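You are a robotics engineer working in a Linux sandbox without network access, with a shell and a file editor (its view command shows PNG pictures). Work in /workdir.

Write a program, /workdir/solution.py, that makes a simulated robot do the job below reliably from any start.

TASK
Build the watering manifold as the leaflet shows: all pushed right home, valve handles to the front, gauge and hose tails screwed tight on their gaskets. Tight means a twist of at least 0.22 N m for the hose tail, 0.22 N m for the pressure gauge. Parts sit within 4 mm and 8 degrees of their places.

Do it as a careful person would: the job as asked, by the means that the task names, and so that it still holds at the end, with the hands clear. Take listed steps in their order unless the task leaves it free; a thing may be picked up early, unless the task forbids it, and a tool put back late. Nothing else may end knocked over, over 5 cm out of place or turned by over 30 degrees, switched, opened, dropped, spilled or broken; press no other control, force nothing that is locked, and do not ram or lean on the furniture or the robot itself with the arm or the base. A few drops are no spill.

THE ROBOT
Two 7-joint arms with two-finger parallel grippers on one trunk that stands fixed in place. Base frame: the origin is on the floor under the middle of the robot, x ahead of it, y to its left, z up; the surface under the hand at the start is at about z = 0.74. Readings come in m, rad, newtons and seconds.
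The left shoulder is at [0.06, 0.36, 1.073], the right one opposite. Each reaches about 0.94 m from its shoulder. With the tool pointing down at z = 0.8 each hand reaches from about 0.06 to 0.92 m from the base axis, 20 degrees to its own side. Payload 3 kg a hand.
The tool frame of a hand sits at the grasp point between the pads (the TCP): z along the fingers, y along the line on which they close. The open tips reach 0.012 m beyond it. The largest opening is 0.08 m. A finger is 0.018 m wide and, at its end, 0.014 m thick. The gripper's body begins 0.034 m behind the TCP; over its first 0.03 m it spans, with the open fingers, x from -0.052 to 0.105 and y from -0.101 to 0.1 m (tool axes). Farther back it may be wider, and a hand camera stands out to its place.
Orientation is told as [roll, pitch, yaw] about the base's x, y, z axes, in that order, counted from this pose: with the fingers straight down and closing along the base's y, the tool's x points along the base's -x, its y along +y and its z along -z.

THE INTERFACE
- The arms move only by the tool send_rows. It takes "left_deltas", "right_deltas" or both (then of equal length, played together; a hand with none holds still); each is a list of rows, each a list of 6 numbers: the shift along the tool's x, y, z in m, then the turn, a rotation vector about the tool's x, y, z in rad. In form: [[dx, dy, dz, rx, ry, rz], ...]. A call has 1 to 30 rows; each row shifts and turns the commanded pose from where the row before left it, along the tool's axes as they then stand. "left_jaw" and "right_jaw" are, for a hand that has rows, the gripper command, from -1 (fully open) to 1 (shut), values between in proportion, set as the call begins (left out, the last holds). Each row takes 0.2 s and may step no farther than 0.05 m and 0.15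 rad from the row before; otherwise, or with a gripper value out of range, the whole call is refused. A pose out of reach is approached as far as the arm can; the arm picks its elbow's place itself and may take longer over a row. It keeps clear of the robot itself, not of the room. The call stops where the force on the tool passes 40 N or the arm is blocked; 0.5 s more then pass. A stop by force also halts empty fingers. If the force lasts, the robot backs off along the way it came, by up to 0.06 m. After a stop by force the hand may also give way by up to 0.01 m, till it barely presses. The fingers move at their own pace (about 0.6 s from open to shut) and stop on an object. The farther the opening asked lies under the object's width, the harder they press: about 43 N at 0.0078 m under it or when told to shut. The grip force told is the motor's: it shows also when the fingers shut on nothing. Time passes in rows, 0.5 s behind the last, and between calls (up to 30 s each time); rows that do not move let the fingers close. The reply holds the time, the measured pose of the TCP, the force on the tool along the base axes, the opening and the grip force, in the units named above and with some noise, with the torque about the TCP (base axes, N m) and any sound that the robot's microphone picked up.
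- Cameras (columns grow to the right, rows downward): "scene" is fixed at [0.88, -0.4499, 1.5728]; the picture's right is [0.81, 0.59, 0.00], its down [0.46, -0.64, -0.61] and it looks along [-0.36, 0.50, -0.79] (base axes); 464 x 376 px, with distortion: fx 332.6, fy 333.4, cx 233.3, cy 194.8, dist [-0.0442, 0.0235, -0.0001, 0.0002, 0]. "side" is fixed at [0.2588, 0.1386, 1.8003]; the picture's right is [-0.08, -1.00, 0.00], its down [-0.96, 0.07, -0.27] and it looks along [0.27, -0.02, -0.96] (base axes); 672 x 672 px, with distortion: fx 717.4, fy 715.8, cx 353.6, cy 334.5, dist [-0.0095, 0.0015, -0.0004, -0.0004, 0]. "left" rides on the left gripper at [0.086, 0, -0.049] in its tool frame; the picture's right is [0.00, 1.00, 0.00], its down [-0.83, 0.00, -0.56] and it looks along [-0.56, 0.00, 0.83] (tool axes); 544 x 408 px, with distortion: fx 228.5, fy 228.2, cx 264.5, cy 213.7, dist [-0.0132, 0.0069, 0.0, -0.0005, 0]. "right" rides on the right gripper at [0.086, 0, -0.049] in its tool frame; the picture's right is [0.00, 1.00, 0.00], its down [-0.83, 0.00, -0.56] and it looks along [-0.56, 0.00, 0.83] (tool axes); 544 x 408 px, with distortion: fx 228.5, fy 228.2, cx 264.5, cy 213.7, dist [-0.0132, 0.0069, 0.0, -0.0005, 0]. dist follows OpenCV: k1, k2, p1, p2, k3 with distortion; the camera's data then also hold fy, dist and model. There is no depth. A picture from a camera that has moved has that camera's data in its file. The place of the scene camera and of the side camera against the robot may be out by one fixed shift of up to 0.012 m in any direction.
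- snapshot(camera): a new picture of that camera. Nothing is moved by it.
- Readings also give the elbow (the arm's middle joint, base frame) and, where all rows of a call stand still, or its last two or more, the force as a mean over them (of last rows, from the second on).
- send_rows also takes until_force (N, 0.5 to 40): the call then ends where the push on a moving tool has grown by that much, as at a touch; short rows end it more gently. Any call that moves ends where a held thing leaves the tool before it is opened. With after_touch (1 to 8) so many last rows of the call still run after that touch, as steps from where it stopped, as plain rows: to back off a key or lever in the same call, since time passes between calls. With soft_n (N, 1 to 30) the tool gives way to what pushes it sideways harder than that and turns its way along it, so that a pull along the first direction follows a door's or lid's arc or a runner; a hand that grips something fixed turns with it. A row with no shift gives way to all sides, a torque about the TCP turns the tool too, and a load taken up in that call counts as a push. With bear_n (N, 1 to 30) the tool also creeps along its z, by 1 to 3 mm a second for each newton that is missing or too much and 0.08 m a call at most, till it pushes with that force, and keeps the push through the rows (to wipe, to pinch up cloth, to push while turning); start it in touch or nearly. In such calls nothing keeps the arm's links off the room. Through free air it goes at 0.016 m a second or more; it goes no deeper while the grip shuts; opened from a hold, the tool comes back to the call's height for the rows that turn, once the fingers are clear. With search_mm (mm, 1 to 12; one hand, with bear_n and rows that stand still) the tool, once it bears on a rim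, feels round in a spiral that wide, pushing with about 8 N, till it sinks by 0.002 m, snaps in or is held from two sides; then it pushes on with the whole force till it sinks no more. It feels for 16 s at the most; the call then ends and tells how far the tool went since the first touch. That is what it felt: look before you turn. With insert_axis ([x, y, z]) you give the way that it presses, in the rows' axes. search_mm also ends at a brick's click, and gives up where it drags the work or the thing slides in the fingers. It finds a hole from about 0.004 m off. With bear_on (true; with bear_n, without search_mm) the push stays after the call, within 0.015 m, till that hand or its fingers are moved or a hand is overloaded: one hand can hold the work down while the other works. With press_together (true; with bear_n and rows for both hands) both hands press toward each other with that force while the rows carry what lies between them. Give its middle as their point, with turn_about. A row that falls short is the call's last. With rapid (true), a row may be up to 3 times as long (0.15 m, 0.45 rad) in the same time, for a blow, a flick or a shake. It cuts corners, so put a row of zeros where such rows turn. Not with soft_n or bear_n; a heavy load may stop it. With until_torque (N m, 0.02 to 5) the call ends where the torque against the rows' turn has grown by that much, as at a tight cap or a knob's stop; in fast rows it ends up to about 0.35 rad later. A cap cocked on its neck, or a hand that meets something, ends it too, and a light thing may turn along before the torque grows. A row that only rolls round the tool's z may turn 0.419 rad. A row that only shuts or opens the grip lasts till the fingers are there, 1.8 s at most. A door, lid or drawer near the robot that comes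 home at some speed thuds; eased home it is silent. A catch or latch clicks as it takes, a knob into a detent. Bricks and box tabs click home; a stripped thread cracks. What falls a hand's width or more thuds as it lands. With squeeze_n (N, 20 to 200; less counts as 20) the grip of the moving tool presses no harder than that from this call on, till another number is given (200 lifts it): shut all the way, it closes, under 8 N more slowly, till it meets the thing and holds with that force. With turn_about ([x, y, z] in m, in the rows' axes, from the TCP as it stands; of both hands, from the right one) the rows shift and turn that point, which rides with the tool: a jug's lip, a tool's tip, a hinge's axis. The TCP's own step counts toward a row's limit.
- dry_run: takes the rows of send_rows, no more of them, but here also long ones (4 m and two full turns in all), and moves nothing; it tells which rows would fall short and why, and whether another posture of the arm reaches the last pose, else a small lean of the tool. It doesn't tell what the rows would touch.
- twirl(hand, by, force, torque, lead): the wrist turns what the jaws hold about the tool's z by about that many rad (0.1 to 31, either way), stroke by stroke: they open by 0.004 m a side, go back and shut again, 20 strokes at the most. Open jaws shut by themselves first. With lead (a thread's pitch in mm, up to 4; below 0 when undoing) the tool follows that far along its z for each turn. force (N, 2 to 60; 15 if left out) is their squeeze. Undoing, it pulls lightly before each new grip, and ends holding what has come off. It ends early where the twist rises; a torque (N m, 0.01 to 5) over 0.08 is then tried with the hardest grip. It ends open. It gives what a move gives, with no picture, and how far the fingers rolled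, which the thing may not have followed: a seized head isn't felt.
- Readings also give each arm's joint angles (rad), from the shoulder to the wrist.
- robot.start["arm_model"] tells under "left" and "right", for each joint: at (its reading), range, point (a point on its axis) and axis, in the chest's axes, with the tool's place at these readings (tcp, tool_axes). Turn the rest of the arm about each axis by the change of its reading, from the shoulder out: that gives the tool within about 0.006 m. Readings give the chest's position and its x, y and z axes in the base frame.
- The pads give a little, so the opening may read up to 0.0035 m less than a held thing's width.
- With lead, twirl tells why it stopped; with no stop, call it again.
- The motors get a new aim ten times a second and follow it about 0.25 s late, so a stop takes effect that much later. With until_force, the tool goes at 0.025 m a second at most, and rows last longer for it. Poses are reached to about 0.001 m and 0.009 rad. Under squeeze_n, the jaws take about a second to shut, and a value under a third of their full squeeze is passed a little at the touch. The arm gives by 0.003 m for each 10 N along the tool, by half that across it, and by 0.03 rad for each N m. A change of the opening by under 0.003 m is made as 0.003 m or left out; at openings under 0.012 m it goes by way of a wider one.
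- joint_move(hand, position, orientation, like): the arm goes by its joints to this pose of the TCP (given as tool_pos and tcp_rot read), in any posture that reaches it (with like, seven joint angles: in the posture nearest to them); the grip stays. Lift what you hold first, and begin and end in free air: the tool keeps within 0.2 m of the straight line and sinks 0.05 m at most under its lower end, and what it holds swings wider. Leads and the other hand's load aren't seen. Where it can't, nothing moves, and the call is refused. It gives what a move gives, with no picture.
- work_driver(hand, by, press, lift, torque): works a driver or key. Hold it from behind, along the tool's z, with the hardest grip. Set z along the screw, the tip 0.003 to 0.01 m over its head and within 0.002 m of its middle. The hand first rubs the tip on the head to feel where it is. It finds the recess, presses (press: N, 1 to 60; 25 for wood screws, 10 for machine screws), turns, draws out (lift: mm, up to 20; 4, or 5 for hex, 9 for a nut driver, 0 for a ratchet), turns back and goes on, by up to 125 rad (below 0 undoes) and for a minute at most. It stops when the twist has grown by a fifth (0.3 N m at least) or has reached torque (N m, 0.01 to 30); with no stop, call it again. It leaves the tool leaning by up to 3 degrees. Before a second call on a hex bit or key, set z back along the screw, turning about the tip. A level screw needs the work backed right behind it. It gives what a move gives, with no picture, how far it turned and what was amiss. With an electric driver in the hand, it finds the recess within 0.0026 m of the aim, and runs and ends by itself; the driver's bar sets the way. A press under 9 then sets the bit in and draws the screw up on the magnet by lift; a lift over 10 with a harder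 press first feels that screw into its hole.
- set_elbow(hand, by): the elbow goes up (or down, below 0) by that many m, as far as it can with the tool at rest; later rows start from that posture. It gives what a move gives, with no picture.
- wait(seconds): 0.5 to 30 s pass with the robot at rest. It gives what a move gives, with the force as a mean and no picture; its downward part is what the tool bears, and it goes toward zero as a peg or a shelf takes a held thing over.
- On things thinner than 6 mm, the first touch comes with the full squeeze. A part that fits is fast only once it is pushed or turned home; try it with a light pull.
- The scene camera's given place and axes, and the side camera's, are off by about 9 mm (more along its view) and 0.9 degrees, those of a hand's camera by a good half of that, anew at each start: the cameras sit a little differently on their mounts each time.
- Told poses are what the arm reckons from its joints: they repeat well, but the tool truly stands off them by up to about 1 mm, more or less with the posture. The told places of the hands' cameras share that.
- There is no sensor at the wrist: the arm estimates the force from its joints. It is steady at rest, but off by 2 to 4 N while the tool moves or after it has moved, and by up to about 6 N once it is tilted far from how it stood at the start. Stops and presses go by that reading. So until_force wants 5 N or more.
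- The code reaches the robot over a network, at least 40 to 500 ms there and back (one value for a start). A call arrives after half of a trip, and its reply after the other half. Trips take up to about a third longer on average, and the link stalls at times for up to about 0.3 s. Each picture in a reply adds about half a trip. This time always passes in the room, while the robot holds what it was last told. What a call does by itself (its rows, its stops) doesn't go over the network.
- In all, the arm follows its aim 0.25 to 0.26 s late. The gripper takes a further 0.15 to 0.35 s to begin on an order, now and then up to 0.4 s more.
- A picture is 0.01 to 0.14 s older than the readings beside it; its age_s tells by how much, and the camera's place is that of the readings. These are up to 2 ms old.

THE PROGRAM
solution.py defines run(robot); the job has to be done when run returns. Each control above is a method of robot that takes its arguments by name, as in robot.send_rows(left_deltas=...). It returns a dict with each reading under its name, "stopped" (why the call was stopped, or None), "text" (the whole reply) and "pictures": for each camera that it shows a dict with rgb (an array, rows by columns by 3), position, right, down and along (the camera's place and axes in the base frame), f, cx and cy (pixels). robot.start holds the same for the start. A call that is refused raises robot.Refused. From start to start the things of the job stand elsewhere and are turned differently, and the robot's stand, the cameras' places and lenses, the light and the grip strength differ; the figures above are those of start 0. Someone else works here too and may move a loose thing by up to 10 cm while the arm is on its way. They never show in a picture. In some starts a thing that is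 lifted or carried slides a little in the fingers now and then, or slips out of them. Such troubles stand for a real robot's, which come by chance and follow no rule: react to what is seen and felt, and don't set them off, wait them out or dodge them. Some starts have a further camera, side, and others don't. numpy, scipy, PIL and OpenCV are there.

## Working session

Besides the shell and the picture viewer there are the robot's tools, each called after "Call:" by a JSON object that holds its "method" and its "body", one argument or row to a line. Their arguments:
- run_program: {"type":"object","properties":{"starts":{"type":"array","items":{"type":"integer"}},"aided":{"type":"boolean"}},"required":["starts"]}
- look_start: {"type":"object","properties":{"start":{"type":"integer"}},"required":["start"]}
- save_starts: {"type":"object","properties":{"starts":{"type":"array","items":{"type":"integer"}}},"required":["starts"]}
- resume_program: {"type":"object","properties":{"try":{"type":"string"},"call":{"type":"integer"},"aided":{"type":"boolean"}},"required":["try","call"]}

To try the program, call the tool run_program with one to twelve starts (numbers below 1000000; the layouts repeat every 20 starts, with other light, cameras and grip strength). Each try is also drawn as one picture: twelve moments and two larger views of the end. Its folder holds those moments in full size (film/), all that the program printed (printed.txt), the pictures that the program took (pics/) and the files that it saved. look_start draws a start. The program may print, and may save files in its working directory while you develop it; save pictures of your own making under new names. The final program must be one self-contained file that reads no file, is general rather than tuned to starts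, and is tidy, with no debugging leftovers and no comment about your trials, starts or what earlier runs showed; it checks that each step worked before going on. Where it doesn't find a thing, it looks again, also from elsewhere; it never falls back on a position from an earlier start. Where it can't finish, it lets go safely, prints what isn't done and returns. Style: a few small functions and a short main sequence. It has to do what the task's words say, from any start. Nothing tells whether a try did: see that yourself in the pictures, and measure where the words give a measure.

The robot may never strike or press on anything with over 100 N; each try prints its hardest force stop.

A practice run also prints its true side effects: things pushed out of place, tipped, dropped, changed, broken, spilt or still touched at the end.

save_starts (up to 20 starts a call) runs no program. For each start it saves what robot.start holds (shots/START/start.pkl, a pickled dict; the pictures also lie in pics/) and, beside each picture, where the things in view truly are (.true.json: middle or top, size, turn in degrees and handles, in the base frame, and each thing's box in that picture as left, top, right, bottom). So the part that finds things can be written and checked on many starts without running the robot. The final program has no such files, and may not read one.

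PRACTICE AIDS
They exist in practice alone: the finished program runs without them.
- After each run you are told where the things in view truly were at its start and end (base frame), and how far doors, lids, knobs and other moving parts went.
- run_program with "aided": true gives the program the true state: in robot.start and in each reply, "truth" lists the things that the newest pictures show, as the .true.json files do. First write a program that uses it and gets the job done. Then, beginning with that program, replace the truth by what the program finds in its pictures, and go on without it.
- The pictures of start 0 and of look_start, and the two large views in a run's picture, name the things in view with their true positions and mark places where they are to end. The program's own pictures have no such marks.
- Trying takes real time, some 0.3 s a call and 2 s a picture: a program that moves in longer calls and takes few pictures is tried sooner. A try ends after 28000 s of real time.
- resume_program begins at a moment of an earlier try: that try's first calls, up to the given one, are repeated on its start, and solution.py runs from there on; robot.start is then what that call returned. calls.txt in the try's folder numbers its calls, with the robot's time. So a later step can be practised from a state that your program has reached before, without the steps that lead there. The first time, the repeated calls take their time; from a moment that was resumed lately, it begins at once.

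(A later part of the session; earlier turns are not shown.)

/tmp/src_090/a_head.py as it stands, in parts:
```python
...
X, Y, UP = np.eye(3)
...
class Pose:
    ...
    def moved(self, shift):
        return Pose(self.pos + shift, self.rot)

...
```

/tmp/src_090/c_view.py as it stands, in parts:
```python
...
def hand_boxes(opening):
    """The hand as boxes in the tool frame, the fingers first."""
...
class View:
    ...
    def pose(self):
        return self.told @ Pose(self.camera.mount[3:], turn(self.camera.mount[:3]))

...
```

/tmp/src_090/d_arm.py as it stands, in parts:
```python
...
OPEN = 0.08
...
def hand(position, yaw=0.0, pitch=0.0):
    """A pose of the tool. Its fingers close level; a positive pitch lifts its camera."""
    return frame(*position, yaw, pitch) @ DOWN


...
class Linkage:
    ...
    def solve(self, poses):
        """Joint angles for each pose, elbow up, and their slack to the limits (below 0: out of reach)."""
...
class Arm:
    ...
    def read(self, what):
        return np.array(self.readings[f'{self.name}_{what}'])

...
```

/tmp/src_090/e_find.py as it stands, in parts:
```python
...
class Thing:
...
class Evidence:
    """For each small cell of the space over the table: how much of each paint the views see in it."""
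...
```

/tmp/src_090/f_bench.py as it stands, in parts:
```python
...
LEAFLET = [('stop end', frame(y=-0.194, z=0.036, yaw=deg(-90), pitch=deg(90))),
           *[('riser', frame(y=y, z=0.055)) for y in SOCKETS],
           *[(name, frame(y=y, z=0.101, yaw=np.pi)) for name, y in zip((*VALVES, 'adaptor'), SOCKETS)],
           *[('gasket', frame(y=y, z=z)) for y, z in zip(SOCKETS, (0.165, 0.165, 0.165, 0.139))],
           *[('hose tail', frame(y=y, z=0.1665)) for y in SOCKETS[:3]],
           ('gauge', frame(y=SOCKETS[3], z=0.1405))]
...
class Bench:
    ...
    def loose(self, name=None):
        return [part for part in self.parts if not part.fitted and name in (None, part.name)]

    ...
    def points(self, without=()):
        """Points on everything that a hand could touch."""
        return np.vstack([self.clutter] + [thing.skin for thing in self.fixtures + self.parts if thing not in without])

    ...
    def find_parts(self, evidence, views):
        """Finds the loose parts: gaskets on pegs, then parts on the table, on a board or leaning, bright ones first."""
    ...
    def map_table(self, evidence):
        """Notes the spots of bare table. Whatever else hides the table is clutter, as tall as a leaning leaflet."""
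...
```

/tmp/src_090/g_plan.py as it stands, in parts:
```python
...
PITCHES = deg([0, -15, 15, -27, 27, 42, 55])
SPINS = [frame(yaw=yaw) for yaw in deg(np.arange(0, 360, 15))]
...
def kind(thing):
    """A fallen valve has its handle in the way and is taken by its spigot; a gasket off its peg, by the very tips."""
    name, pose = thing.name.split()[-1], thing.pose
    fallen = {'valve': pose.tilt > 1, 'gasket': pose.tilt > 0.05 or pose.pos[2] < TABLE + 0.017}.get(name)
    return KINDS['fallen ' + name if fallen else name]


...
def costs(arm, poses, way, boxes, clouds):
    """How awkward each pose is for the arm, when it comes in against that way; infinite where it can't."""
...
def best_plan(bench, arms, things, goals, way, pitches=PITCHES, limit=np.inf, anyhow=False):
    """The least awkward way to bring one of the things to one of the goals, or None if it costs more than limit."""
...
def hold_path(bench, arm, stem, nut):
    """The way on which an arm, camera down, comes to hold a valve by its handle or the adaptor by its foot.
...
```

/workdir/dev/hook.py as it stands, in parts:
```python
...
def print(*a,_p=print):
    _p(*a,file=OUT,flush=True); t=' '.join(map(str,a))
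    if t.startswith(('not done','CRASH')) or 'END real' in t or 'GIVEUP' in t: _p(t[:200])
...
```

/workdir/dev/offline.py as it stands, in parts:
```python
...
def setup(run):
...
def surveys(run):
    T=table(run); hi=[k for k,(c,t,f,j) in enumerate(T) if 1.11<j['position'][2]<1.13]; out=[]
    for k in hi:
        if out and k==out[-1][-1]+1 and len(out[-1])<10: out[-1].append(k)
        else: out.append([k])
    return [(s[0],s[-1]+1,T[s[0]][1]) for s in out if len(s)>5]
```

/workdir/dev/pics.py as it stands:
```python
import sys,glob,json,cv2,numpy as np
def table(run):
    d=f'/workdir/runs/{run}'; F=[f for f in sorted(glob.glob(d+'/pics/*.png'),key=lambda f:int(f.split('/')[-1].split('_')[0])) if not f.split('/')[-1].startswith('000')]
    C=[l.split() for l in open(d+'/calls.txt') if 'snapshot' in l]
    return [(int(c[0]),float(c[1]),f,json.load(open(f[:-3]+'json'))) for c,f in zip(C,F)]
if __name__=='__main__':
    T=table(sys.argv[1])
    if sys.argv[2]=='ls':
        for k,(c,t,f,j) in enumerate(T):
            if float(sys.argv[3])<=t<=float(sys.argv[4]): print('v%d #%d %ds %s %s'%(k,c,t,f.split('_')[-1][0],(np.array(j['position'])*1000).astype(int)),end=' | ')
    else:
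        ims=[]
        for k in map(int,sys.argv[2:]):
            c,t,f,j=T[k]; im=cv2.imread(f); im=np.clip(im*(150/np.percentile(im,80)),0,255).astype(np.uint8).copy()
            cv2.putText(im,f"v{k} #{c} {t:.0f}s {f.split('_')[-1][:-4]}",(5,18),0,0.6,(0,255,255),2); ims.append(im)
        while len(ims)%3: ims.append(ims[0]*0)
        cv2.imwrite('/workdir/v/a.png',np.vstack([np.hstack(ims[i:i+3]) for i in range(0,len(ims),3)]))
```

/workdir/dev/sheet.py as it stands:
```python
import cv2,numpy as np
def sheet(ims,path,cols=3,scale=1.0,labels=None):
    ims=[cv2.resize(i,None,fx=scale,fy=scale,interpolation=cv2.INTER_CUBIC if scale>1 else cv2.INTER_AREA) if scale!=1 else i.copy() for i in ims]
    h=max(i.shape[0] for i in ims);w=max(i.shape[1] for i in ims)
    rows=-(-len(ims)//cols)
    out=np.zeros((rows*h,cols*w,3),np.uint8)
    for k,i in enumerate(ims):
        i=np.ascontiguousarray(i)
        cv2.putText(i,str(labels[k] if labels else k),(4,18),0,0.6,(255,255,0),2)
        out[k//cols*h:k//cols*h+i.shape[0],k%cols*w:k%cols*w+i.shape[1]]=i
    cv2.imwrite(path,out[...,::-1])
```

```bash
cd /workdir; cat src/h_look.py; cat src/d_arm.py
```

```text
# ---------------------------------------------------------------- getting about and looking

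# Where the left hand looks from (x, y, yaw, pitch); the right one mirrors it.
OUTLOOKS = ((0.4, 0.42, 0, 0.35), (0.62, 0.4, 0, 0.55), (0.7, 0.26, -1.3, 0.55), (0.62, 0.1, 0, 0.55),
            (0.4, 0.14, 0, 0.35))
CAMERA_AT, CAMERA_ALONG = np.array([0.086, 0, -0.049]), np.array([-0.56, 0, 0.83])
NEAR, FAR = (4, 3, 2, 1.5), (16, 12, 8, 5, 3, 2, 1.5)  # how far, in pixels, edges are sought in each round of a fit


def cross(bench, arm, goal, opening=None):
    """Takes the hand up, across and down to goal, clear of what is known and over any part that someone has moved.

    It goes no higher than that, and close to the edge it keeps a load just over the table: a part that falls bounces.
    """
    path, posture = arm.route(goal)
    held = arm.load.grip.inverse() @ arm.load.thing.shape.skin if arm.load else np.array([-Y, Y]) * 0.04
    width = arm.read('width') + 0.01 if arm.load else OPEN
    boxes = np.vstack([hand_boxes(width), [[held.min(0) - 0.012, held.max(0) + 0.012]]])
    points = bench.points(without=[arm.load.thing] if arm.load else [])
    tallest = max(SHAPES[name].skin[:, 2].max() for name in bench.missing()) if arm.load else 0.085

    def clear(pose):
        floor = 0.018 if arm.load and bench.inland(pose.pos) < 0.2 else tallest
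        return lowest(pose, boxes) > floor and clearance([pose], boxes, points).min() > 0.015

    levels, rows = np.arange(TABLE + 0.04, HIGH, 0.005), np.arange(len(path))
    needed = [next((level for level in levels if clear(pose.raised(level))), HIGH) for pose in path]
    path = [pose.raised(np.max(needed - 0.06 * np.maximum(abs(rows - row) - 1, 0))) for row, pose in enumerate(path)]
    if path[0].pos[2] > arm.aim.pos[2]:
        arm.move(path[0])
    arm.swing(path, posture, opening)
    if path[-1].pos[2] > goal.pos[2]:
        arm.move(goal)


def park(bench, arm):
    goal = hand([0.33, 0.56 * arm.side, HIGH])
    if np.linalg.norm(arm.aim.pos - goal.pos) > 0.02:
        cross(bench, arm, goal)


def travel(bench, arm, goal, opening=None):
    if not bench.other(arm).busy:
        park(bench, bench.other(arm))
    cross(bench, arm, goal, opening)


def look_from(bench, arm, choices):
    """For each list of poses, a view from the first one that is in easy reach and clear."""
    views = []
    for poses in choices:
        good = (arm.linkage.solve(poses)[1] > 0.15) & (clearance(poses, hand_boxes(OPEN), bench.points())[:, 0] > 0.015)
        if good.any():
            travel(bench, arm, poses[good.argmax()], OPEN)
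            views.append(arm.look())
    return views


def aimed(point, yaw, pitch, distance):
    """The pose of the tool in which its camera looks at a point."""
    tool = hand([0, 0, 0], yaw, pitch)
    return tool.moved(point - tool @ (CAMERA_AT + distance * CAMERA_ALONG))


def learn_camera(bench, arm):
    """Looks at the manifold and the strip from several sides to learn how the camera sits. Returns the views."""
    middle, views = bench.fixtures[1].pose.pos + [0.04, 0, 0.02], []
    for further in (0, 0.03, 0.06):
        views += look_from(bench, arm, [
            [aimed(middle + Y * aside * arm.side, yaw * less * arm.side, pitch, 0.21 + further)
             for aside in (0, 0.05, 0.1, 0.15) for less in (1, 0.8)]
            for yaw, pitch in ((1, 0), (0, 0), (0, 0.6), (-1.3, 0.15), (-2.6, 0.3))])
        if calibrate(arm, views, bench.fixtures) > 0.55:
            return views
        arm.camera.mount = np.zeros(6)
        bench.find_fixtures(Evidence(views))
    raise Trouble(f'the {arm.name} camera does not show the manifold as it should be')


def survey(bench):
    """Looks over the whole table, each time from somewhat other places, and takes stock."""
    views, shift = [], 0.45 * np.sin(2.4 * bench.surveys)
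    bench.surveys += 1
    for arm in bench.arms:
        own = look_from(bench, arm, [[hand([x, y * arm.side, 1.04], (yaw + more) * arm.side, pitch)
                                      for more in (shift, 0)] for x, y, yaw, pitch in OUTLOOKS])
        arm.camera.learn_green(own)
        views += own
    evidence = Evidence(views)
    if bench.calibrated:
        bench.find_fixtures(evidence, known=bench.fixtures[:1])
        refine(bench.fixtures[1], views, FAR)
    else:
        bench.find_fixtures(evidence)
        bench.map_table(evidence)
        for arm in reversed(bench.arms):
            views += learn_camera(bench, arm)
        evidence, bench.calibrated = Evidence(views), True
    bench.find_parts(evidence, views)
    bench.map_table(evidence)


def check_unmoved(bench, view):
    """Makes sure that the view shows no bare table where a loose part is thought to be."""
    for part in bench.loose():
        points = part.pose @ part.shape.inside
        points = points[view.shows(points) & (np.linalg.norm(points - view.pose.pos, axis=1) < 0.3)]
        if len(points) > 40 and view.sample(view.paints(), view.project(points))[:, HUES['table']].mean() > 0.5:
            raise Trouble(f'the {part.name} is not where it was')


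def locate(thing, view):
    """Lays a loose part on its edges in the view, seeking further off if they are not where they were expected."""
    expected = thing.pose
    for reaches in (NEAR, FAR):
        if refine(thing, [view], reaches) > 0.35:
            return
        thing.pose = expected
    raise Trouble(f'the {thing.name} is not seen where it should be')


def sighting(name, home, views):
    """Such a part as the views show it on its stem, however far on and however turned; None if it is not there."""
    yaws = deg(np.arange(0, 360, 20)) if 'valve' in name else [0]
    seated = Thing(name, home, mounted=True)
    outs = np.arange(0, kind(seated).depth + 0.002, 0.004)
    guesses = [replace(seated, pose=home @ frame(z=out, yaw=yaw)) for out in outs for yaw in yaws]
    guesses = sorted(guesses, key=lambda guess: -likeness(guess, views))[:4] + [seated]
    spread = np.r_[0.001 + 0.002 * np.abs(home.axis), 0.03, 0.03, 0.15]
    ratings = [(refine(guess, views, NEAR, spread), likeness(guess, views)) for guess in guesses]
    best = np.argmax(np.sum(ratings, axis=1))
    return guesses[best] if np.prod(ratings[best]) > 0.1 else None


def look_at_stem(bench, name, home, stem):
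    """Looks from two sides whether such a part has stayed on its stem. Returns it, or None."""
    arm = bench.arms[int(home.pos[1] < 0)]
    bench.parts.append(Thing(name, home, mounted=True))
    views = look_from(bench, arm, [[aimed(home.pos + UP * 0.02, yaw * less, 0.15, distance)
                                    for distance in (0.2, 0.23, 0.27) for less in (1, 0.6)] for yaw in (-0.7, 0.7)])
    return sighting(name, home, views)


def misplacement(stem, home, view):
    """How far sideways from home the mouth of the stem is: a good half of what the one view shows."""
    seen, mouth = replace(stem), home @ (UP * 0.01)
    lean = 0.03 * stem.fitted
    if refine(seen, [view], NEAR, (0.0015, 0.0015, 0.0005, lean, lean, 5 * lean)) < 0.35:
        return np.zeros(3)
    shift = seen.pose @ (stem.pose.inverse() @ mouth) - mouth
    return 0.6 * (shift - home.axis * (shift @ home.axis))


def slid(grip, values):
    """The grip after the thing has shifted along the tool's axes and tipped between the pads."""
    return grip @ frame(*values[:3], pitch=values[3]).inverse()


def in_hand(view, plan, values, spread):
    """Fits the held thing to a view. Returns how it has slid, and the share of its contours that was met."""
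    return fit_edges([view], [plan.thing.shape], lambda values: [view.tool @ slid(plan.grip, values).inverse()],
                     values, np.array(spread))


def check_grip(view, plan):
    """Corrects the grip if the view shows that the thing has slid since it was taken."""
    then, now = [unit(-UP @ tool.rot * [1, 0, 1]) for tool in (plan.thing.pose @ plan.grip, view.tool)]
    downs = [now] if now @ then > 0.9 else [then, unit(then + now), now]
    _, kept = in_hand(view, plan, plan.seeming, (0.0003, 0.0003, 0.0003, 0.005))
    slides, pitches = np.arange(0, kind(plan.thing).slide, 0.003), np.arange(-3, 4) * 0.08
    fits = [in_hand(view, plan, plan.seeming + np.r_[down * slide, pitch], (0.0003, 0.0003, 0.001, 0.03))
            for down, slide, pitch in itertools.product(downs, slides, pitches)]
    values, met = max(fits, key=lambda fit: fit[1])
    if met > kept + 0.15 and (kept < 0.2 or plan.thing.name != 'stop end'):  # the cap shows little more than a circle
        plan.grip = slid(plan.grip, values - plan.seeming)


def gasket_slide(view, plan):
    """How far the view shows the held gasket below its place between the pads."""
    rings = {slide: Thing('gasket', view.tool @ frame(z=slide) @ plan.grip.inverse())
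             for slide in np.arange(-2, 16) / 1000}
    slide = max(rings, key=lambda slide: likeness(rings[slide], [view]))
    return slide if likeness(rings[slide], [view]) > 0.45 else np.inf
# ---------------------------------------------------------------- arms

DOWN = Pose(np.zeros(3), np.diag([-1.0, 1.0, -1.0]))
OPEN = 0.08
HIGH = 1.08  # at this height a hand passes over everything


def hand(position, yaw=0.0, pitch=0.0):
    """A pose of the tool. Its fingers close level; a positive pitch lifts its camera."""
    return frame(*position, yaw, pitch) @ DOWN


def rotation_between(first, second):
    return Rotation.from_matrix(second @ np.swapaxes(first, -1, -2)).as_rotvec()


def apart(first, second):
    return np.linalg.norm(first.pos - second.pos) + 0.3 * np.linalg.norm(rotation_between(first.rot, second.rot))


def line(start, goal, pace=0.04):
    """The poses on the straight way to goal, one for each row and at most pace apart."""
    shift, twist = goal.pos - start.pos, rotation_between(start.rot, goal.rot)
    count = int(max(np.linalg.norm(shift) / pace, np.linalg.norm(twist) / 0.13)) + 1
    return [Pose(start.pos + shift * part, turn(twist * part) @ start.rot) for part in np.arange(1, count + 1) / count]


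class Linkage:
    """The kinematics of one arm, for many postures at once."""

    def __init__(self, model, chest):
        self.at, self.range = np.array(model['at']), np.array(model['range']).T
        self.points, self.axes = chest @ model['point'], unit(np.array(model['axis']) @ chest.rot.T)
        facing = Rotation.from_matrix(np.transpose(model['tool_axes'])).as_matrix()
        self.tool = chest @ Pose(np.array(model['tcp']), facing)

    def forward(self, angles):
        """The tool's position and rotation, and a point and the direction of each joint's axis."""
        rot, shift, points, axes = np.tile(np.eye(3), (len(angles), 1, 1)), 0, [], []
        for point, axis, angle in zip(self.points, self.axes, (angles - self.at).T):
            points.append(rot @ point + shift)
            axes.append(rot @ axis)
            rot = rot @ turn(np.outer(angle, axis))
            shift = points[-1] - rot @ point
        return rot @ self.tool.pos + shift, rot @ self.tool.rot, np.stack(points, 1), np.stack(axes, 1)

    def solve(self, poses):
        """Joint angles for each pose, elbow up, and their slack to the limits (below 0: out of reach)."""
        goal, facing = np.array([p.pos for p in poses]), np.array([p.rot for p in poses])
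        wrist, middle = goal - 0.2 * facing[..., 2] - self.points[0], self.range.mean(0)
        angles, freedom = np.tile([0.0, 0.3, 0.0, 2.0, 0.0, 0.85, 0.0], (len(poses), 1)), np.arange(7) != 2
        angles[:, 0] = self.axes[0, 2] * np.arctan2(wrist[:, 1], wrist[:, 0])
        _, rot, _, axes = self.forward(angles)
        angles[:, 6] = (rotation_between(rot, facing) * axes[:, 6]).sum(1)
        for _ in range(20):
            position, rot, points, axes = self.forward(angles)
            error = np.c_[goal - position, 0.3 * rotation_between(rot, facing)]
            rates = np.concatenate([np.cross(axes, position[:, None] - points), 0.3 * axes], -1) * freedom[:, None]
            push = np.linalg.solve(np.swapaxes(rates, 1, 2) @ rates + 1e-4 * np.eye(6), error[..., None])
            step = (rates @ push)[..., 0]
            angles = wrap(angles + step / np.maximum(np.abs(step).max(1, keepdims=True) / 0.3, 1) - middle) + middle
        slack = np.minimum(angles - self.range[0], self.range[1] - angles)
        slack[:, 3] = np.minimum(slack[:, 3], angles[:, 3] - 0.5)
        return angles, np.where(np.linalg.norm(error, axis=1) < 0.001, slack.min(1), -1)


class Arm:
    """One arm with its gripper and camera. The arms share one dict of the newest readings."""

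    def __init__(self, robot, name, readings):
        self.robot, self.name, self.readings = robot, name, readings
        self.side, self.camera = (1 if name == 'left' else -1), Camera()
        chest = Pose(np.array(readings['chest position']), np.transpose(readings['chest axes']))
        self.linkage = Linkage(readings['arm_model'][name], chest)
        self.aim, self.load = self.pose, None  # the commanded pose, and the plan for the thing that is carried
        self.busy = False  # it holds a stem for the other arm

    def read(self, what):
        return np.array(self.readings[f'{self.name}_{what}'])

    @property
    def pose(self):
        return Pose(self.read('tool_pos'), Rotation.from_euler('xyz', self.read('tcp_rot')).as_matrix()) @ DOWN

    def ask(self, control, **arguments):
        try:
            return getattr(self.robot, control)(**arguments)
        except self.robot.Refused as refusal:
            raise Trouble(f'{control} was refused: {refusal}') from refusal

    def call(self, control, **arguments):
        """Uses a control that leaves the tool at a pose of its own; returns why it stopped, if it did."""
        self.readings.update(self.ask(control, **arguments))
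        self.aim = self.pose
        return self.readings['stopped'] or ''

    def rows(self, poses):
        steps = [a.inverse() @ b for a, b in zip([self.aim] + poses, poses)]
        return [np.r_[step.pos, Rotation.from_matrix(step.rot).as_rotvec()].tolist() for step in steps]

    def follow(self, poses, opening=None, **options):
        """Plays one row for each pose, and goes on if a held thing has only slid. Tells whether the tool got there."""
        if opening is not None:
            options[f'{self.name}_jaw'] = float(np.clip(1 - 2 * opening / OPEN, -1, 1))
        slides = 0
        while poses:
            part, poses = poses[:30], poses[30:]
            stopped = self.call('send_rows', **{f'{self.name}_deltas': self.rows(part)}, **options)
            if self.load and self.read('width') < 0.008:
                self.load = None
                raise Trouble(f'the part has slipped out of the {self.name} hand')
            if 'left the tool' in stopped and slides < 5:
                poses, slides = part[np.argmin([apart(self.aim, pose) for pose in part]):] + poses, slides + 1
                continue
            shift, twist = self.aim.pos - part[-1].pos, rotation_between(part[-1].rot, self.aim.rot)
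            if stopped or np.linalg.norm(shift) > 0.004 or np.linalg.norm(twist) > 0.04:
                return False
            self.aim = Pose(part[-1].pos + shift / 2, turn(twist / 2) @ part[-1].rot)
        return True

    def try_move(self, goal, pace=0.04, **options):
        return self.follow(line(self.aim, goal, pace), **options)

    def move(self, goal, pace=0.04, **options):
        """Goes straight to goal. After a push the arm may end a little off, and then goes the rest of the way."""
        for _ in range(2):
            if self.try_move(goal, pace, **options):
                return
            if self.readings['stopped']:
                break
        raise Trouble(f'the {self.name} hand did not get there: {self.readings["stopped"] or "it fell short"}')

    def settle(self, goal, within=0.0004):
        """Corrects the position till it is as close as asked."""
        self.move(goal, 0.01)
        for _ in range(8):
            if np.linalg.norm(self.pose.pos - goal.pos) > within:
                self.move(goal)

    def jaws(self, opening, **options):
        self.follow([self.aim], opening, **options)
        return float(self.read('width'))

    def route(self, goal):
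        """A path to goal that the joints can follow, and the posture, elbow up, in which it ends."""
        (posture,), _ = self.linkage.solve([goal])
        positions, rots, _, _ = self.linkage.forward(np.linspace(self.read('joint angles'), posture, 200))
        ends = self.aim.pos[2], goal.pos[2]
        positions[:, 2] = min(ends) if self.load else np.linspace(*ends, 200)
        turns = np.linalg.norm(rotation_between(rots[:-1], rots[1:]), axis=1)
        rows = np.cumsum(np.maximum(np.linalg.norm(np.diff(positions, axis=0), axis=1) / 0.035, turns / 0.11))
        inner = [Pose(positions[k], rots[k]) for k in np.searchsorted(rows, np.arange(1, rows[-1]))]
        return [self.aim, *inner, goal], posture

    def swing(self, path, posture, opening=None):
        """Follows a route through free air; where the arm gets tangled, it ends the way by its joints."""
        arrived = self.follow([pose for leg in zip([self.aim] + path[1:], path[1:]) for pose in line(*leg)], opening)
        if arrived and (self.load or np.abs(self.read('joint angles') - posture).max() < 0.9):
            return
        if self.readings['stopped']:
            raise Trouble(f'the {self.name} hand was stopped on its way: {self.readings["stopped"]}')
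        goal = path[-1]
        self.try_move(self.aim.raised(HIGH))
        with suppress(Trouble):
            self.call('joint_move', hand=self.name, position=goal.raised(HIGH).pos.tolist(), like=posture.tolist(),
                      orientation=Rotation.from_matrix(goal.rot @ DOWN.rot).as_euler('xyz').tolist())
        if self.aim.pos[2] > goal.pos[2] and np.linalg.norm((self.aim.pos - goal.pos)[:2]) > 0.01:
            self.move(goal.raised(self.aim.pos[2]))
        self.move(goal)

    def reaches(self, path):
        """Asks the robot whether the tool can go straight from pose to pose."""
        return 'short' not in self.ask('dry_run', **{f'{self.name}_deltas': self.rows(path)})['text']

    def look(self):
        picture = self.ask('snapshot', camera=self.name)['pictures'][self.name]
        return View(picture, self.camera, self.pose, float(self.read('width')))
```

```bash
cd /workdir; cat > /tmp/t1.py <<'EOF'
exec(open('/workdir/dev/offline.py').read())
run='090_start52'
b,V=setup(run)
print(surveys(run))
T=table(run)
for k in range(66,100): print(k,T[k][0],T[k][1],T[k][2].split('/')[-1],np.round(T[k][3]['position'],3))
EOF
PYTHONPATH=dev timeout 560 python /tmp/t1.py; cat dev/lib.py | head -30; ls runs/090_start52
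```

```text
import glob,pickle,sys,time
sys.path.insert(0,'/workdir/dev')
from sheet import sheet
for f in sorted(glob.glob('/workdir/src/*.py')): exec(compile(open(f).read(),f,'exec'))
np.set_printoptions(precision=4,suppress=True,linewidth=220)
CAMT=Pose(np.array([0.086,0,-0.049]),np.array([[0,1,0],[-0.829,0,-0.559],[-0.559,0,0.829]]).T)
def mkview(l,cams,opening=0.08):
    v=View(l['pic'],cams[l['cam']],None,l.get('opening',l.get('read',{}).get(l['cam']+'_width',opening))); v.tool=v.told@CAMT.inverse(); v.tag=l['tag']; v.cam=l['cam']; return v
def overlay(v,items,k=4,half=70,centre=None):
    c=v.project(items[0][1]@items[0][0].inside.mean(0)) if centre is None else centre; c=np.round(c).astype(int); hx,hy=half if isinstance(half,tuple) else (half,half)
    M=np.array([[k,0,-(c[0]-hx)*k],[0,k,-(c[1]-hy)*k]],float); im=cv2.warpAffine(v.picture['rgb'],M,(2*hx*k,2*hy*k),flags=cv2.INTER_CUBIC)
    im=np.clip(im*(130/max(np.percentile(im,80),1)),0,255).astype(np.uint8)
    for sh,pose in items:
        P,_=sh.contour(pose.inverse()@v.pose.pos); P=pose@P; P=P[v.shows(P)]
        for u in (v.project(P)-c+[hx,hy])*k: cv2.circle(im,(int(round(u[0])),int(round(u[1]))),1,(255,0,255),-1)
    return im
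NAMES={'white riser':'riser','red outlet valve':'red valve','blue outlet valve':'blue valve','yellow outlet valve':'yellow valve','threaded adaptor':'adaptor','grey stop end':'stop end','hose tail':'hose tail','black gasket':'gasket','pressure gauge':'gauge'}
def load(k):
    d=pickle.load(open(glob.glob(f'/workdir/runs/02[34]_start{k}/log.pkl')[0],'rb')); cams={'left':Camera(),'right':Camera()}; V=[]
    for l in d['log']:
        v=View(l['pic'],cams[l['cam']],Pose(*l['pose']),l['opening']); v.tag=l['tag']; v.cam=l['cam']; V.append(v)
    return V,cams,d['truth']
def loadcal(k):
    V,cams,T=load(k); c=pickle.load(open(f'/workdir/dev/cal/{k}.pkl','rb'))
    for n in cams: cams[n].mount=c['mount'][n]; cams[n].green=c['green'][n]
    return V,cams,T,Thing('manifold',Pose(*c['M'])),Thing('peg strip',Pose(*c['S']))
def truth_things(T):
    out=[]
    for t in T:
        if t['name'] not in NAMES or 'gasket' in t['name'] or t['tilt']>20: continue
calls.txt
film
film.png
pics
printed.txt
solution.pyTraceback (most recent call last):
  File "/tmp/t1.py", line 1, in <module>
    exec(open('/workdir/dev/offline.py').read())
    ~~~~^^^^^^^^^^^^^^^^^^^^^^^^^^^^^^^^^^^^^^^^
  File "<string>", line 1, in <module>
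  File "<string>", line 3, in <module>
  File "/workdir/dev/sheet.py", line 1, in <module>
    import cv2,numpy as np
ModuleNotFoundError: No module named 'cv2'
```

```bash
cd /workdir; which -a python python3; for p in $(which -a python python3); do $p -c "import cv2;print('$p ok')" 2>&1 | tail -1; done; cat dev/ev.sh; echo $PYTHONPATH
```

```text
/bin/python
/bin/python3
/bin/python ok
/bin/python3 ok
#!/bin/bash
# events of a run
grep -E "STEP|DROP|GIVEUP|^fitting|^finding|survey|shift_aside|40 N|USED|CRASH|NOT SEEN.*confirm|confirm.*NOT" /workdir/runs/$1/full.txt | awk '/STEP/{s=$0;next} {if(s){print s; s=""} print}' | sed -E 's/the (left|right) hand did not get there/\1/; s/; the commanded pose.*//; s/stopped in row [0-9]+ \((left|right) hand\): //; s/ +/ /g; s/yaws [-0-9]+ [-0-9]+//' | sed -E "s/(, )?'hose tail \[[^']*t11[12] [^']*'//g" | grep -v "TEST DROP" | cut -c1-${2:-210}
```

```bash
cd /workdir; PYTHONPATH=$PYTHONPATH:dev timeout 560 python /tmp/t1.py 2>&1 | tail -40
```

```text
cal 0.77034736
cal 0.76370573
[(0, 10, 5.8), (75, 85, 887.2), (87, 97, 952.2), (119, 129, 1742.7)]
66 359 683.0 403_left.png [0.608 0.012 0.998]
67 403 754.5 449_right.png [0.483 0.035 0.876]
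68 419 774.8 465_right.png [0.485 0.035 0.829]
69 424 782.4 471_right.png [ 0.593 -0.185  0.972]
70 454 837.9 502_left.png [ 0.386 -0.003  0.867]
71 458 843.7 506_left.png [ 0.385 -0.004  0.807]
72 463 851.2 511_left.png [0.607 0.202 1.009]
73 479 879.4 528_left.png [0.604 0.197 1.106]
74 481 883.1 530_left.png [0.604 0.086 1.107]
75 483 887.2 532_left.png [0.339 0.401 1.116]
76 485 889.8 534_left.png [0.574 0.386 1.126]
77 487 893.3 536_left.png [0.674 0.3   1.127]
78 489 897.2 538_left.png [0.575 0.085 1.127]
79 491 899.8 540_left.png [0.339 0.121 1.116]
80 494 905.7 543_right.png [ 0.339 -0.399  1.115]
81 496 908.2 545_right.png [ 0.574 -0.385  1.126]
82 498 911.8 548_right.png [ 0.674 -0.298  1.127]
83 500 915.3 550_right.png [ 0.575 -0.085  1.127]
84 502 917.9 552_right.png [ 0.339 -0.121  1.116]
85 513 944.0 563_left.png [0.604 0.198 1.107]
86 515 947.8 565_left.png [0.604 0.086 1.107]
87 517 952.2 567_left.png [0.342 0.447 1.114]
88 519 954.8 569_left.png [0.577 0.419 1.126]
89 521 958.3 571_left.png [0.708 0.307 1.126]
90 523 962.1 574_left.png [0.576 0.121 1.127]
91 525 964.6 576_left.png [0.342 0.169 1.115]
92 528 970.5 579_right.png [ 0.343 -0.447  1.116]
93 530 973.2 581_right.png [ 0.578 -0.421  1.127]
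94 532 976.8 583_right.png [ 0.709 -0.307  1.128]
95 534 980.7 585_right.png [ 0.577 -0.121  1.126]
96 536 983.2 587_right.png [ 0.343 -0.167  1.114]
97 549 1014.9 601_left.png [0.607 0.203 1.04 ]
98 553 1021.0 605_left.png [0.606 0.203 0.981]
99 573 1177.0 627_left.png [0.608 0.203 1.022]
```

```bash
cd /workdir; sed -n '455,575p' runs/090_start52/calls.txt | cut -c1-150 | head -130; python dev/pics.py 090_start52 72 75 76 78 79 81 83 84 >/dev/null
```

```text
455 839.1 s send_rows
456 841.6 s send_rows
457 843.5 s send_rows
458 843.7 s snapshot
459 845.6 s send_rows
460 846.9 s send_rows
461 850.0 s send_rows
462 851.0 s send_rows
463 851.2 s snapshot
464 854.2 s send_rows
465 855.8 s send_rows
466 857.1 s send_rows
467 859.0 s send_rows
468 860.0 s send_rows
469 864.4 s send_rows
470 865.2 s dry_run
471 866.6 s send_rows
472 868.5 s send_rows
473 869.5 s send_rows
474 870.7 s send_rows
475 872.6 s send_rows
476 873.6 s send_rows
477 874.8 s send_rows
478 879.1 s send_rows
479 879.4 s snapshot
480 882.9 s send_rows
481 883.1 s snapshot
482 887.0 s send_rows
483 887.2 s snapshot
484 889.5 s send_rows
485 889.8 s snapshot
486 893.1 s send_rows
487 893.3 s snapshot
488 896.8 s send_rows
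489 897.2 s snapshot
490 899.5 s send_rows
491 899.8 s snapshot
492 903.6 s send_rows
493 905.4 s send_rows
494 905.7 s snapshot
495 908.0 s send_rows
496 908.2 s snapshot
497 911.5 s send_rows
498 911.8 s snapshot
499 915.1 s send_rows
500 915.3 s snapshot
501 917.6 s send_rows
502 917.9 s snapshot
503 929.5 s send_rows
504 930.4 s dry_run
505 931.5 s send_rows
506 933.5 s send_rows
507 934.5 s send_rows
508 935.4 s send_rows
509 937.4 s send_rows
510 938.4 s send_rows
511 939.6 s send_rows
512 943.8 s send_rows
513 944.0 s snapshot
514 947.5 s send_rows
515 947.8 s snapshot
516 952.0 s send_rows
517 952.2 s snapshot
518 954.5 s send_rows
519 954.8 s snapshot
520 958.1 s send_rows
521 958.3 s snapshot
522 961.8 s send_rows
523 962.1 s snapshot
524 964.4 s send_rows
525 964.6 s snapshot
526 968.3 s send_rows
527 970.3 s send_rows
528 970.5 s snapshot
529 972.9 s send_rows
530 973.2 s snapshot
531 976.5 s send_rows
532 976.8 s snapshot
533 980.4 s send_rows
534 980.7 s snapshot
535 983.0 s send_rows
536 983.2 s snapshot
537 994.5 s send_rows
538 995.2 s dry_run
539 995.9 s dry_run
540 1000.6 s send_rows
541 1003.3 s send_rows
542 1004.5 s send_rows
543 1005.7 s send_rows
544 1006.8 s send_rows
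545 1007.9 s send_rows
546 1008.9 s send_rows
547 1010.5 s send_rows
548 1014.6 s send_rows
549 1014.9 s snapshot
550 1016.1 s send_rows
551 1018.8 s send_rows
552 1020.7 s send_rows
553 1021.0 s snapshot
554 1052.5 s twirl
555 1093.8 s twirl
556 1140.6 s twirl
557 1141.9 s send_rows
558 1143.8 s send_rows
559 1144.8 s send_rows
560 1149.0 s send_rows
561 1150.4 s send_rows
562 1151.4 s send_rows
563 1152.6 s send_rows
564 1153.8 s send_rows
565 1154.9 s send_rows
566 1157.4 s send_rows
567 1162.8 s send_rows
568 1163.7 s send_rows
569 1170.6 s joint_move
570 1171.6 s send_rows
571 1175.8 s send_rows
572 1176.8 s send_rows
573 1177.0 s snapshot
574 1178.8 s send_rows
575 1183.0 s send_rows
```

View /workdir/v/a.png

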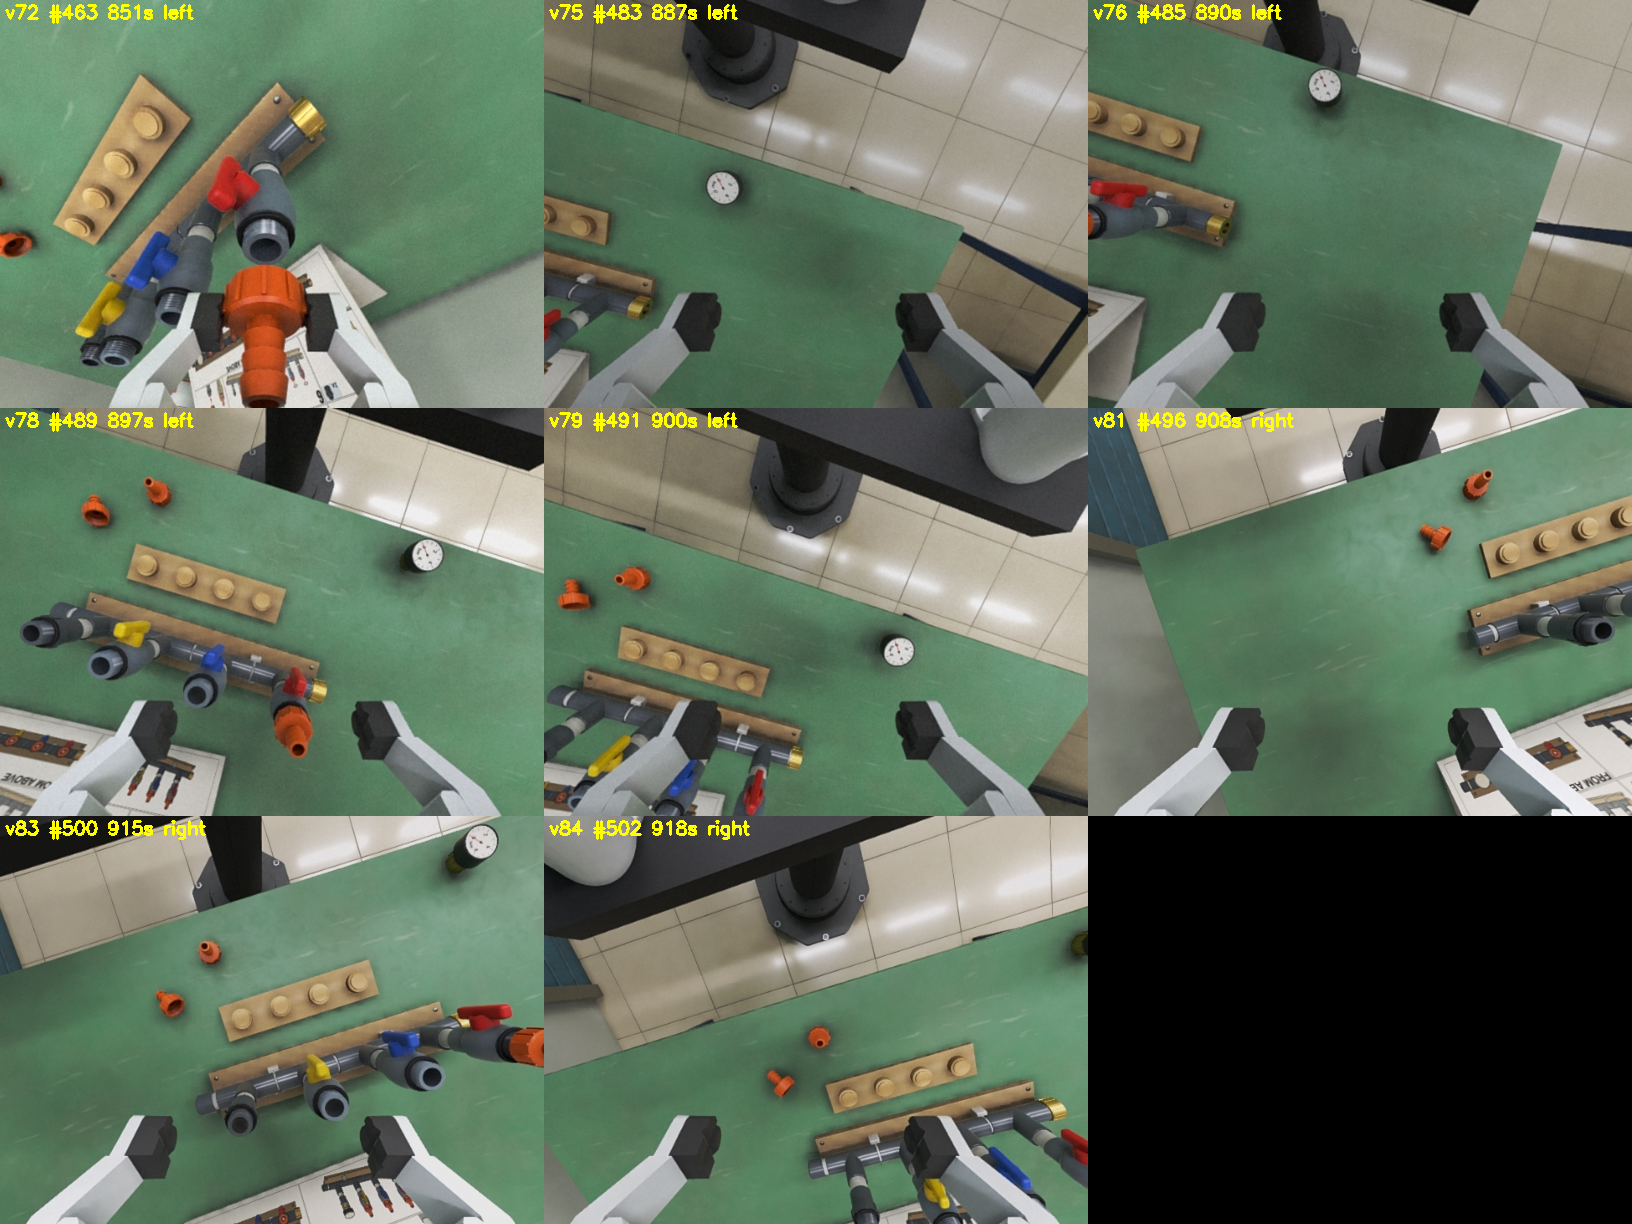

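```bash
cd /workdir; cat > /tmp/t1.py <<'EOF'
exec(open('/workdir/dev/offline.py').read())
run='090_start52'
b,V=setup(run)
M=b.fixtures[0].pose
print('M',M.pos,np.degrees(M.yaw))
def state(n,span):
    b.parts=[Thing(name,M@place,mounted=True,fitted=True) for name,place in LEAFLET[:n]]
    name,place=LEAFLET[n]
    b.parts.append(Thing(name,(M@place).moved(UP*0.006),mounted=True))
    S=[v() for v in V[span[0]:span[1]]]
    ev=Evidence(S); b.find_parts(ev,S); b.map_table(ev)
    home=M@place
    stems = [part for part in b.parts if part.fitted and part.name != 'gasket' and np.linalg.norm((part.pose.pos - home.pos)[:2]) < 0.02]
    stem = max(stems, key=lambda part: part.pose.pos[2])
    print([(p.name,p.pose.pos.round(3),round(p.pose.tilt,2)) for p in b.loose()])
    nut=Thing(name,home)
    for arm in b.arms:
        arm.reaches=lambda path: True
        c,p=hold_path(b,arm,stem,nut); print(arm.name,'hold',c,None if p is None else len(p))
        mounted=[t for t in b.loose(name) if t.mounted]
        plan=best_plan(b,[arm],mounted,[home],home.axis,PITCHES[:1]); print(arm.name,'twirl',plan and plan.cost)
        seats = [nut.pose @ spin @ hand(UP * kind(nut).height) for spin in SPINS]
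        print('  seats',np.round(costs(arm, seats, UP, hand_boxes(OPEN), [b.points(b.loose() + [stem])]),1))
        print('  seats2',np.round(costs(arm, seats, UP, hand_boxes(0.05), [b.points(b.loose())]),1))
        print('  slack',np.round(arm.linkage.solve(seats)[1],2))
        print('  slack+',np.round(arm.linkage.solve([s.moved(UP*0.1) for s in seats])[1],2))
state(13,(75,85))
state(16,(119,129))
EOF
PYTHONPATH=$PYTHONPATH:dev timeout 560 python /tmp/t1.py 2>&1 | tail -60
```

```text
M [ 0.6682 -0.0009  0.74  ] -0.3463518107149387
[('hose tail', array([0.669, 0.142, 0.912]), np.float64(0.0)), ('hose tail', array([ 0.511, -0.213,  0.763]), np.float64(1.95)), ('hose tail', array([ 0.441, -0.136,  0.74 ]), np.float64(0.0)), ('gauge', array([0.419, 0.295, 0.74 ]), np.float64(0.0))]
left hold 0.3244292194888875 5
left twirl 0.5514780116960928
  seats [0.  0.1 0.1 0.1 0.1 0.2 0.9 inf inf 1.8 0.4 0.3 0.3 0.3 0.2 0.2 0.2 0.1 0.1 0.1 0.1 0.  0.  0. ]
  seats2 [0.3 0.3 0.3 0.3 0.6 0.7 1.4 inf inf 2.  0.7 0.7 0.6 0.5 0.4 0.4 0.7 0.7 0.7 0.7 0.6 0.2 0.3 0.4]
  slack [ 1.21  1.21  1.21  0.95  0.69  0.43  0.17 -0.09 -0.2   0.06  0.32  0.58  0.84  1.11  1.21  1.21  1.21  1.21  1.21  1.21  1.21  1.21  1.21  1.21]
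  slack+ [ 1.24  1.24  1.22  0.95  0.69  0.43  0.17 -0.09 -0.2   0.06  0.32  0.58  0.84  1.11  1.24  1.24  1.24  1.24  1.24  1.24  1.24  1.24  1.24  1.24]
right hold 2.285202248076031 6
right twirl None
  seats [1.5 1.4 1.4 1.4 1.4 1.4 1.4 1.5 1.5 1.5 1.5 1.6 1.6 1.6 1.6 1.7 1.7 inf inf 1.6 1.6 1.5 1.5 1.5]
  seats2 [1.7 1.7 1.6 1.6 1.9 2.  2.  2.  2.  1.7 1.9 1.9 1.9 1.9 1.9 1.9 2.2 inf inf 2.1 2.1 1.7 1.8 1.9]
  slack [ 0.39  0.39  0.39  0.39  0.39  0.39  0.39  0.39  0.39  0.39  0.39  0.39  0.39  0.39  0.39  0.39  0.15 -0.11 -0.19  0.07  0.33  0.39  0.39  0.39]
  slack+ [ 0.07  0.07  0.07  0.07  0.07  0.07  0.07  0.07  0.07  0.07  0.07  0.07  0.07  0.07  0.07  0.07  0.07 -0.11 -0.19  0.07  0.07  0.07  0.07  0.07]
[('gauge', array([ 0.667, -0.143,  0.886]), np.float64(0.0))]
left hold 3.5296201086353394 6
left twirl None
  seats [1.6 1.6 1.6 1.7 1.7 1.7 inf inf 1.8 1.8 1.8 1.8 1.8 1.8 1.7 1.7 1.7 1.7 1.7 1.6 1.6 1.6 1.6 1.6]
  seats2 [1.6 1.6 1.6 1.7 1.7 1.7 inf inf 1.8 1.8 1.8 1.8 1.8 1.8 1.7 1.7 1.7 1.7 1.7 1.6 1.6 1.6 1.6 1.6]
  slack [ 0.39  0.39  0.39  0.39  0.34  0.08 -0.18 -0.12  0.15  0.39  0.39  0.39  0.39  0.39  0.39  0.39  0.39  0.39  0.39  0.39  0.39  0.39  0.39  0.39]
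  slack+ [ 0.05  0.05  0.05  0.05  0.05  0.05 -0.18 -0.12  0.05  0.05  0.05  0.05  0.05  0.05  0.05  0.05  0.05  0.05  0.05  0.05  0.05  0.05  0.05  0.05]
right hold 1.6796201086353777 5
right twirl 0.341764209968236
  seats [0.  0.  0.  0.  0.1 0.1 0.1 0.1 0.2 0.2 0.2 0.3 0.3 0.3 0.4 1.7 inf inf 0.9 0.2 0.1 0.1 0.1 0.1]
  seats2 [0.  0.  0.  0.  0.1 0.1 0.1 0.1 0.2 0.2 0.2 0.3 0.3 0.3 0.4 1.7 inf inf 0.9 0.2 0.1 0.1 0.1 0.1]
  slack [ 1.2   1.2   1.2   1.2   1.2   1.2   1.2   1.2   1.2   1.2   1.2   1.12  0.85  0.59  0.33  0.07 -0.19 -0.1   0.16  0.42  0.68  0.94  1.2   1.2 ]
  slack+ [ 1.24  1.24  1.24  1.24  1.24  1.24  1.24  1.24  1.24  1.24  1.24  1.12  0.85  0.59  0.33  0.07 -0.19 -0.1   0.16  0.42  0.68  0.94  1.2   1.24]
```

```bash
cd /workdir; cat runs/090_start50/printed.txt; cat > /tmp/t2.py <<'EOF'
exec(open('/workdir/dev/offline.py').read())
run='090_start50'
print(surveys(run))
T=table(run)
for k in range(60,106): 
    if not 1.11<T[k][3]['position'][2]<1.13: print(k,T[k][0],T[k][1],T[k][2].split('/')[-1],np.round(T[k][3]['position'],3))
EOF
PYTHONPATH=$PYTHONPATH:dev timeout 560 python /tmp/t2.py 2>&1 | tail -60
```

```text
fitting the stop end: the stop end is not where it was
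fitting the yellow valve: the part has slipped out of the left hand
fitting the adaptor: nothing can be shifted to make room
[(0, 10, 6.1), (27, 37, 188.2), (69, 79, 529.5), (89, 99, 699.0)]
60 236 455.7 273_left.png [0.484 0.116 0.99 ]
61 239 460.3 277_left.png [0.458 0.306 0.899]
62 243 466.4 281_left.png [0.457 0.303 0.839]
63 248 474.0 286_left.png [0.493 0.041 0.989]
64 254 486.1 293_left.png [0.492 0.041 0.99 ]
65 258 491.3 297_left.png [0.45  0.254 0.899]
66 262 497.6 301_left.png [0.45  0.254 0.839]
67 274 518.5 314_right.png [ 0.502 -0.042  1.041]
68 276 522.2 316_right.png [ 0.503 -0.154  1.041]
79 302 580.9 344_left.png [0.404 0.184 0.846]
80 306 586.5 348_left.png [0.403 0.184 0.785]
81 317 605.0 359_left.png [0.572 0.273 0.92 ]
82 321 610.4 364_left.png [0.574 0.272 0.86 ]
83 334 646.6 378_right.png [0.245 0.08  0.898]
84 338 652.7 382_right.png [0.243 0.084 0.838]
85 343 660.2 387_right.png [ 0.494 -0.14   0.987]
86 349 672.2 393_right.png [ 0.495 -0.142  0.989]
87 358 688.7 403_right.png [ 0.503 -0.137  1.042]
88 360 692.5 405_right.png [ 0.503 -0.248  1.041]
99 385 739.8 431_right.png [ 0.604 -0.044  0.898]
100 389 745.0 435_right.png [ 0.605 -0.046  0.837]
101 394 752.6 440_right.png [ 0.533 -0.253  0.988]
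102 405 769.0 452_right.png [ 0.534 -0.254  0.988]
103 410 784.2 457_left.png [0.373 0.13  0.875]
104 425 803.5 473_left.png [0.373 0.132 0.829]
105 430 810.0 478_left.png [0.507 0.153 0.998]
```

```bash
cd /workdir; python dev/pics.py 090_start50 72 73 77 78 86 92 93 97 99 >/dev/null; sed -n '349,386p' runs/090_start50/calls.txt | tr '\n' ';'
```

```text
349 672.2 s snapshot;350 677.3 s send_rows;351 679.2 s send_rows;352 680.2 s send_rows;353 681.3 s send_rows;354 683.2 s send_rows;355 684.2 s send_rows;356 685.4 s send_rows;357 688.5 s send_rows;358 688.7 s snapshot;359 692.2 s send_rows;360 692.5 s snapshot;361 697.0 s send_rows;362 698.8 s send_rows;363 699.0 s snapshot;364 701.3 s send_rows;365 701.6 s snapshot;366 704.9 s send_rows;367 705.1 s snapshot;368 708.4 s send_rows;369 708.6 s snapshot;370 710.9 s send_rows;371 711.2 s snapshot;372 714.8 s send_rows;373 716.6 s send_rows;374 716.8 s snapshot;375 719.2 s send_rows;376 719.5 s snapshot;377 722.8 s send_rows;378 723.0 s snapshot;379 726.3 s send_rows;380 726.6 s snapshot;381 729.0 s send_rows;382 729.2 s snapshot;383 738.5 s send_rows;384 739.5 s send_rows;385 739.8 s snapshot;386 740.9 s send_rows;
```

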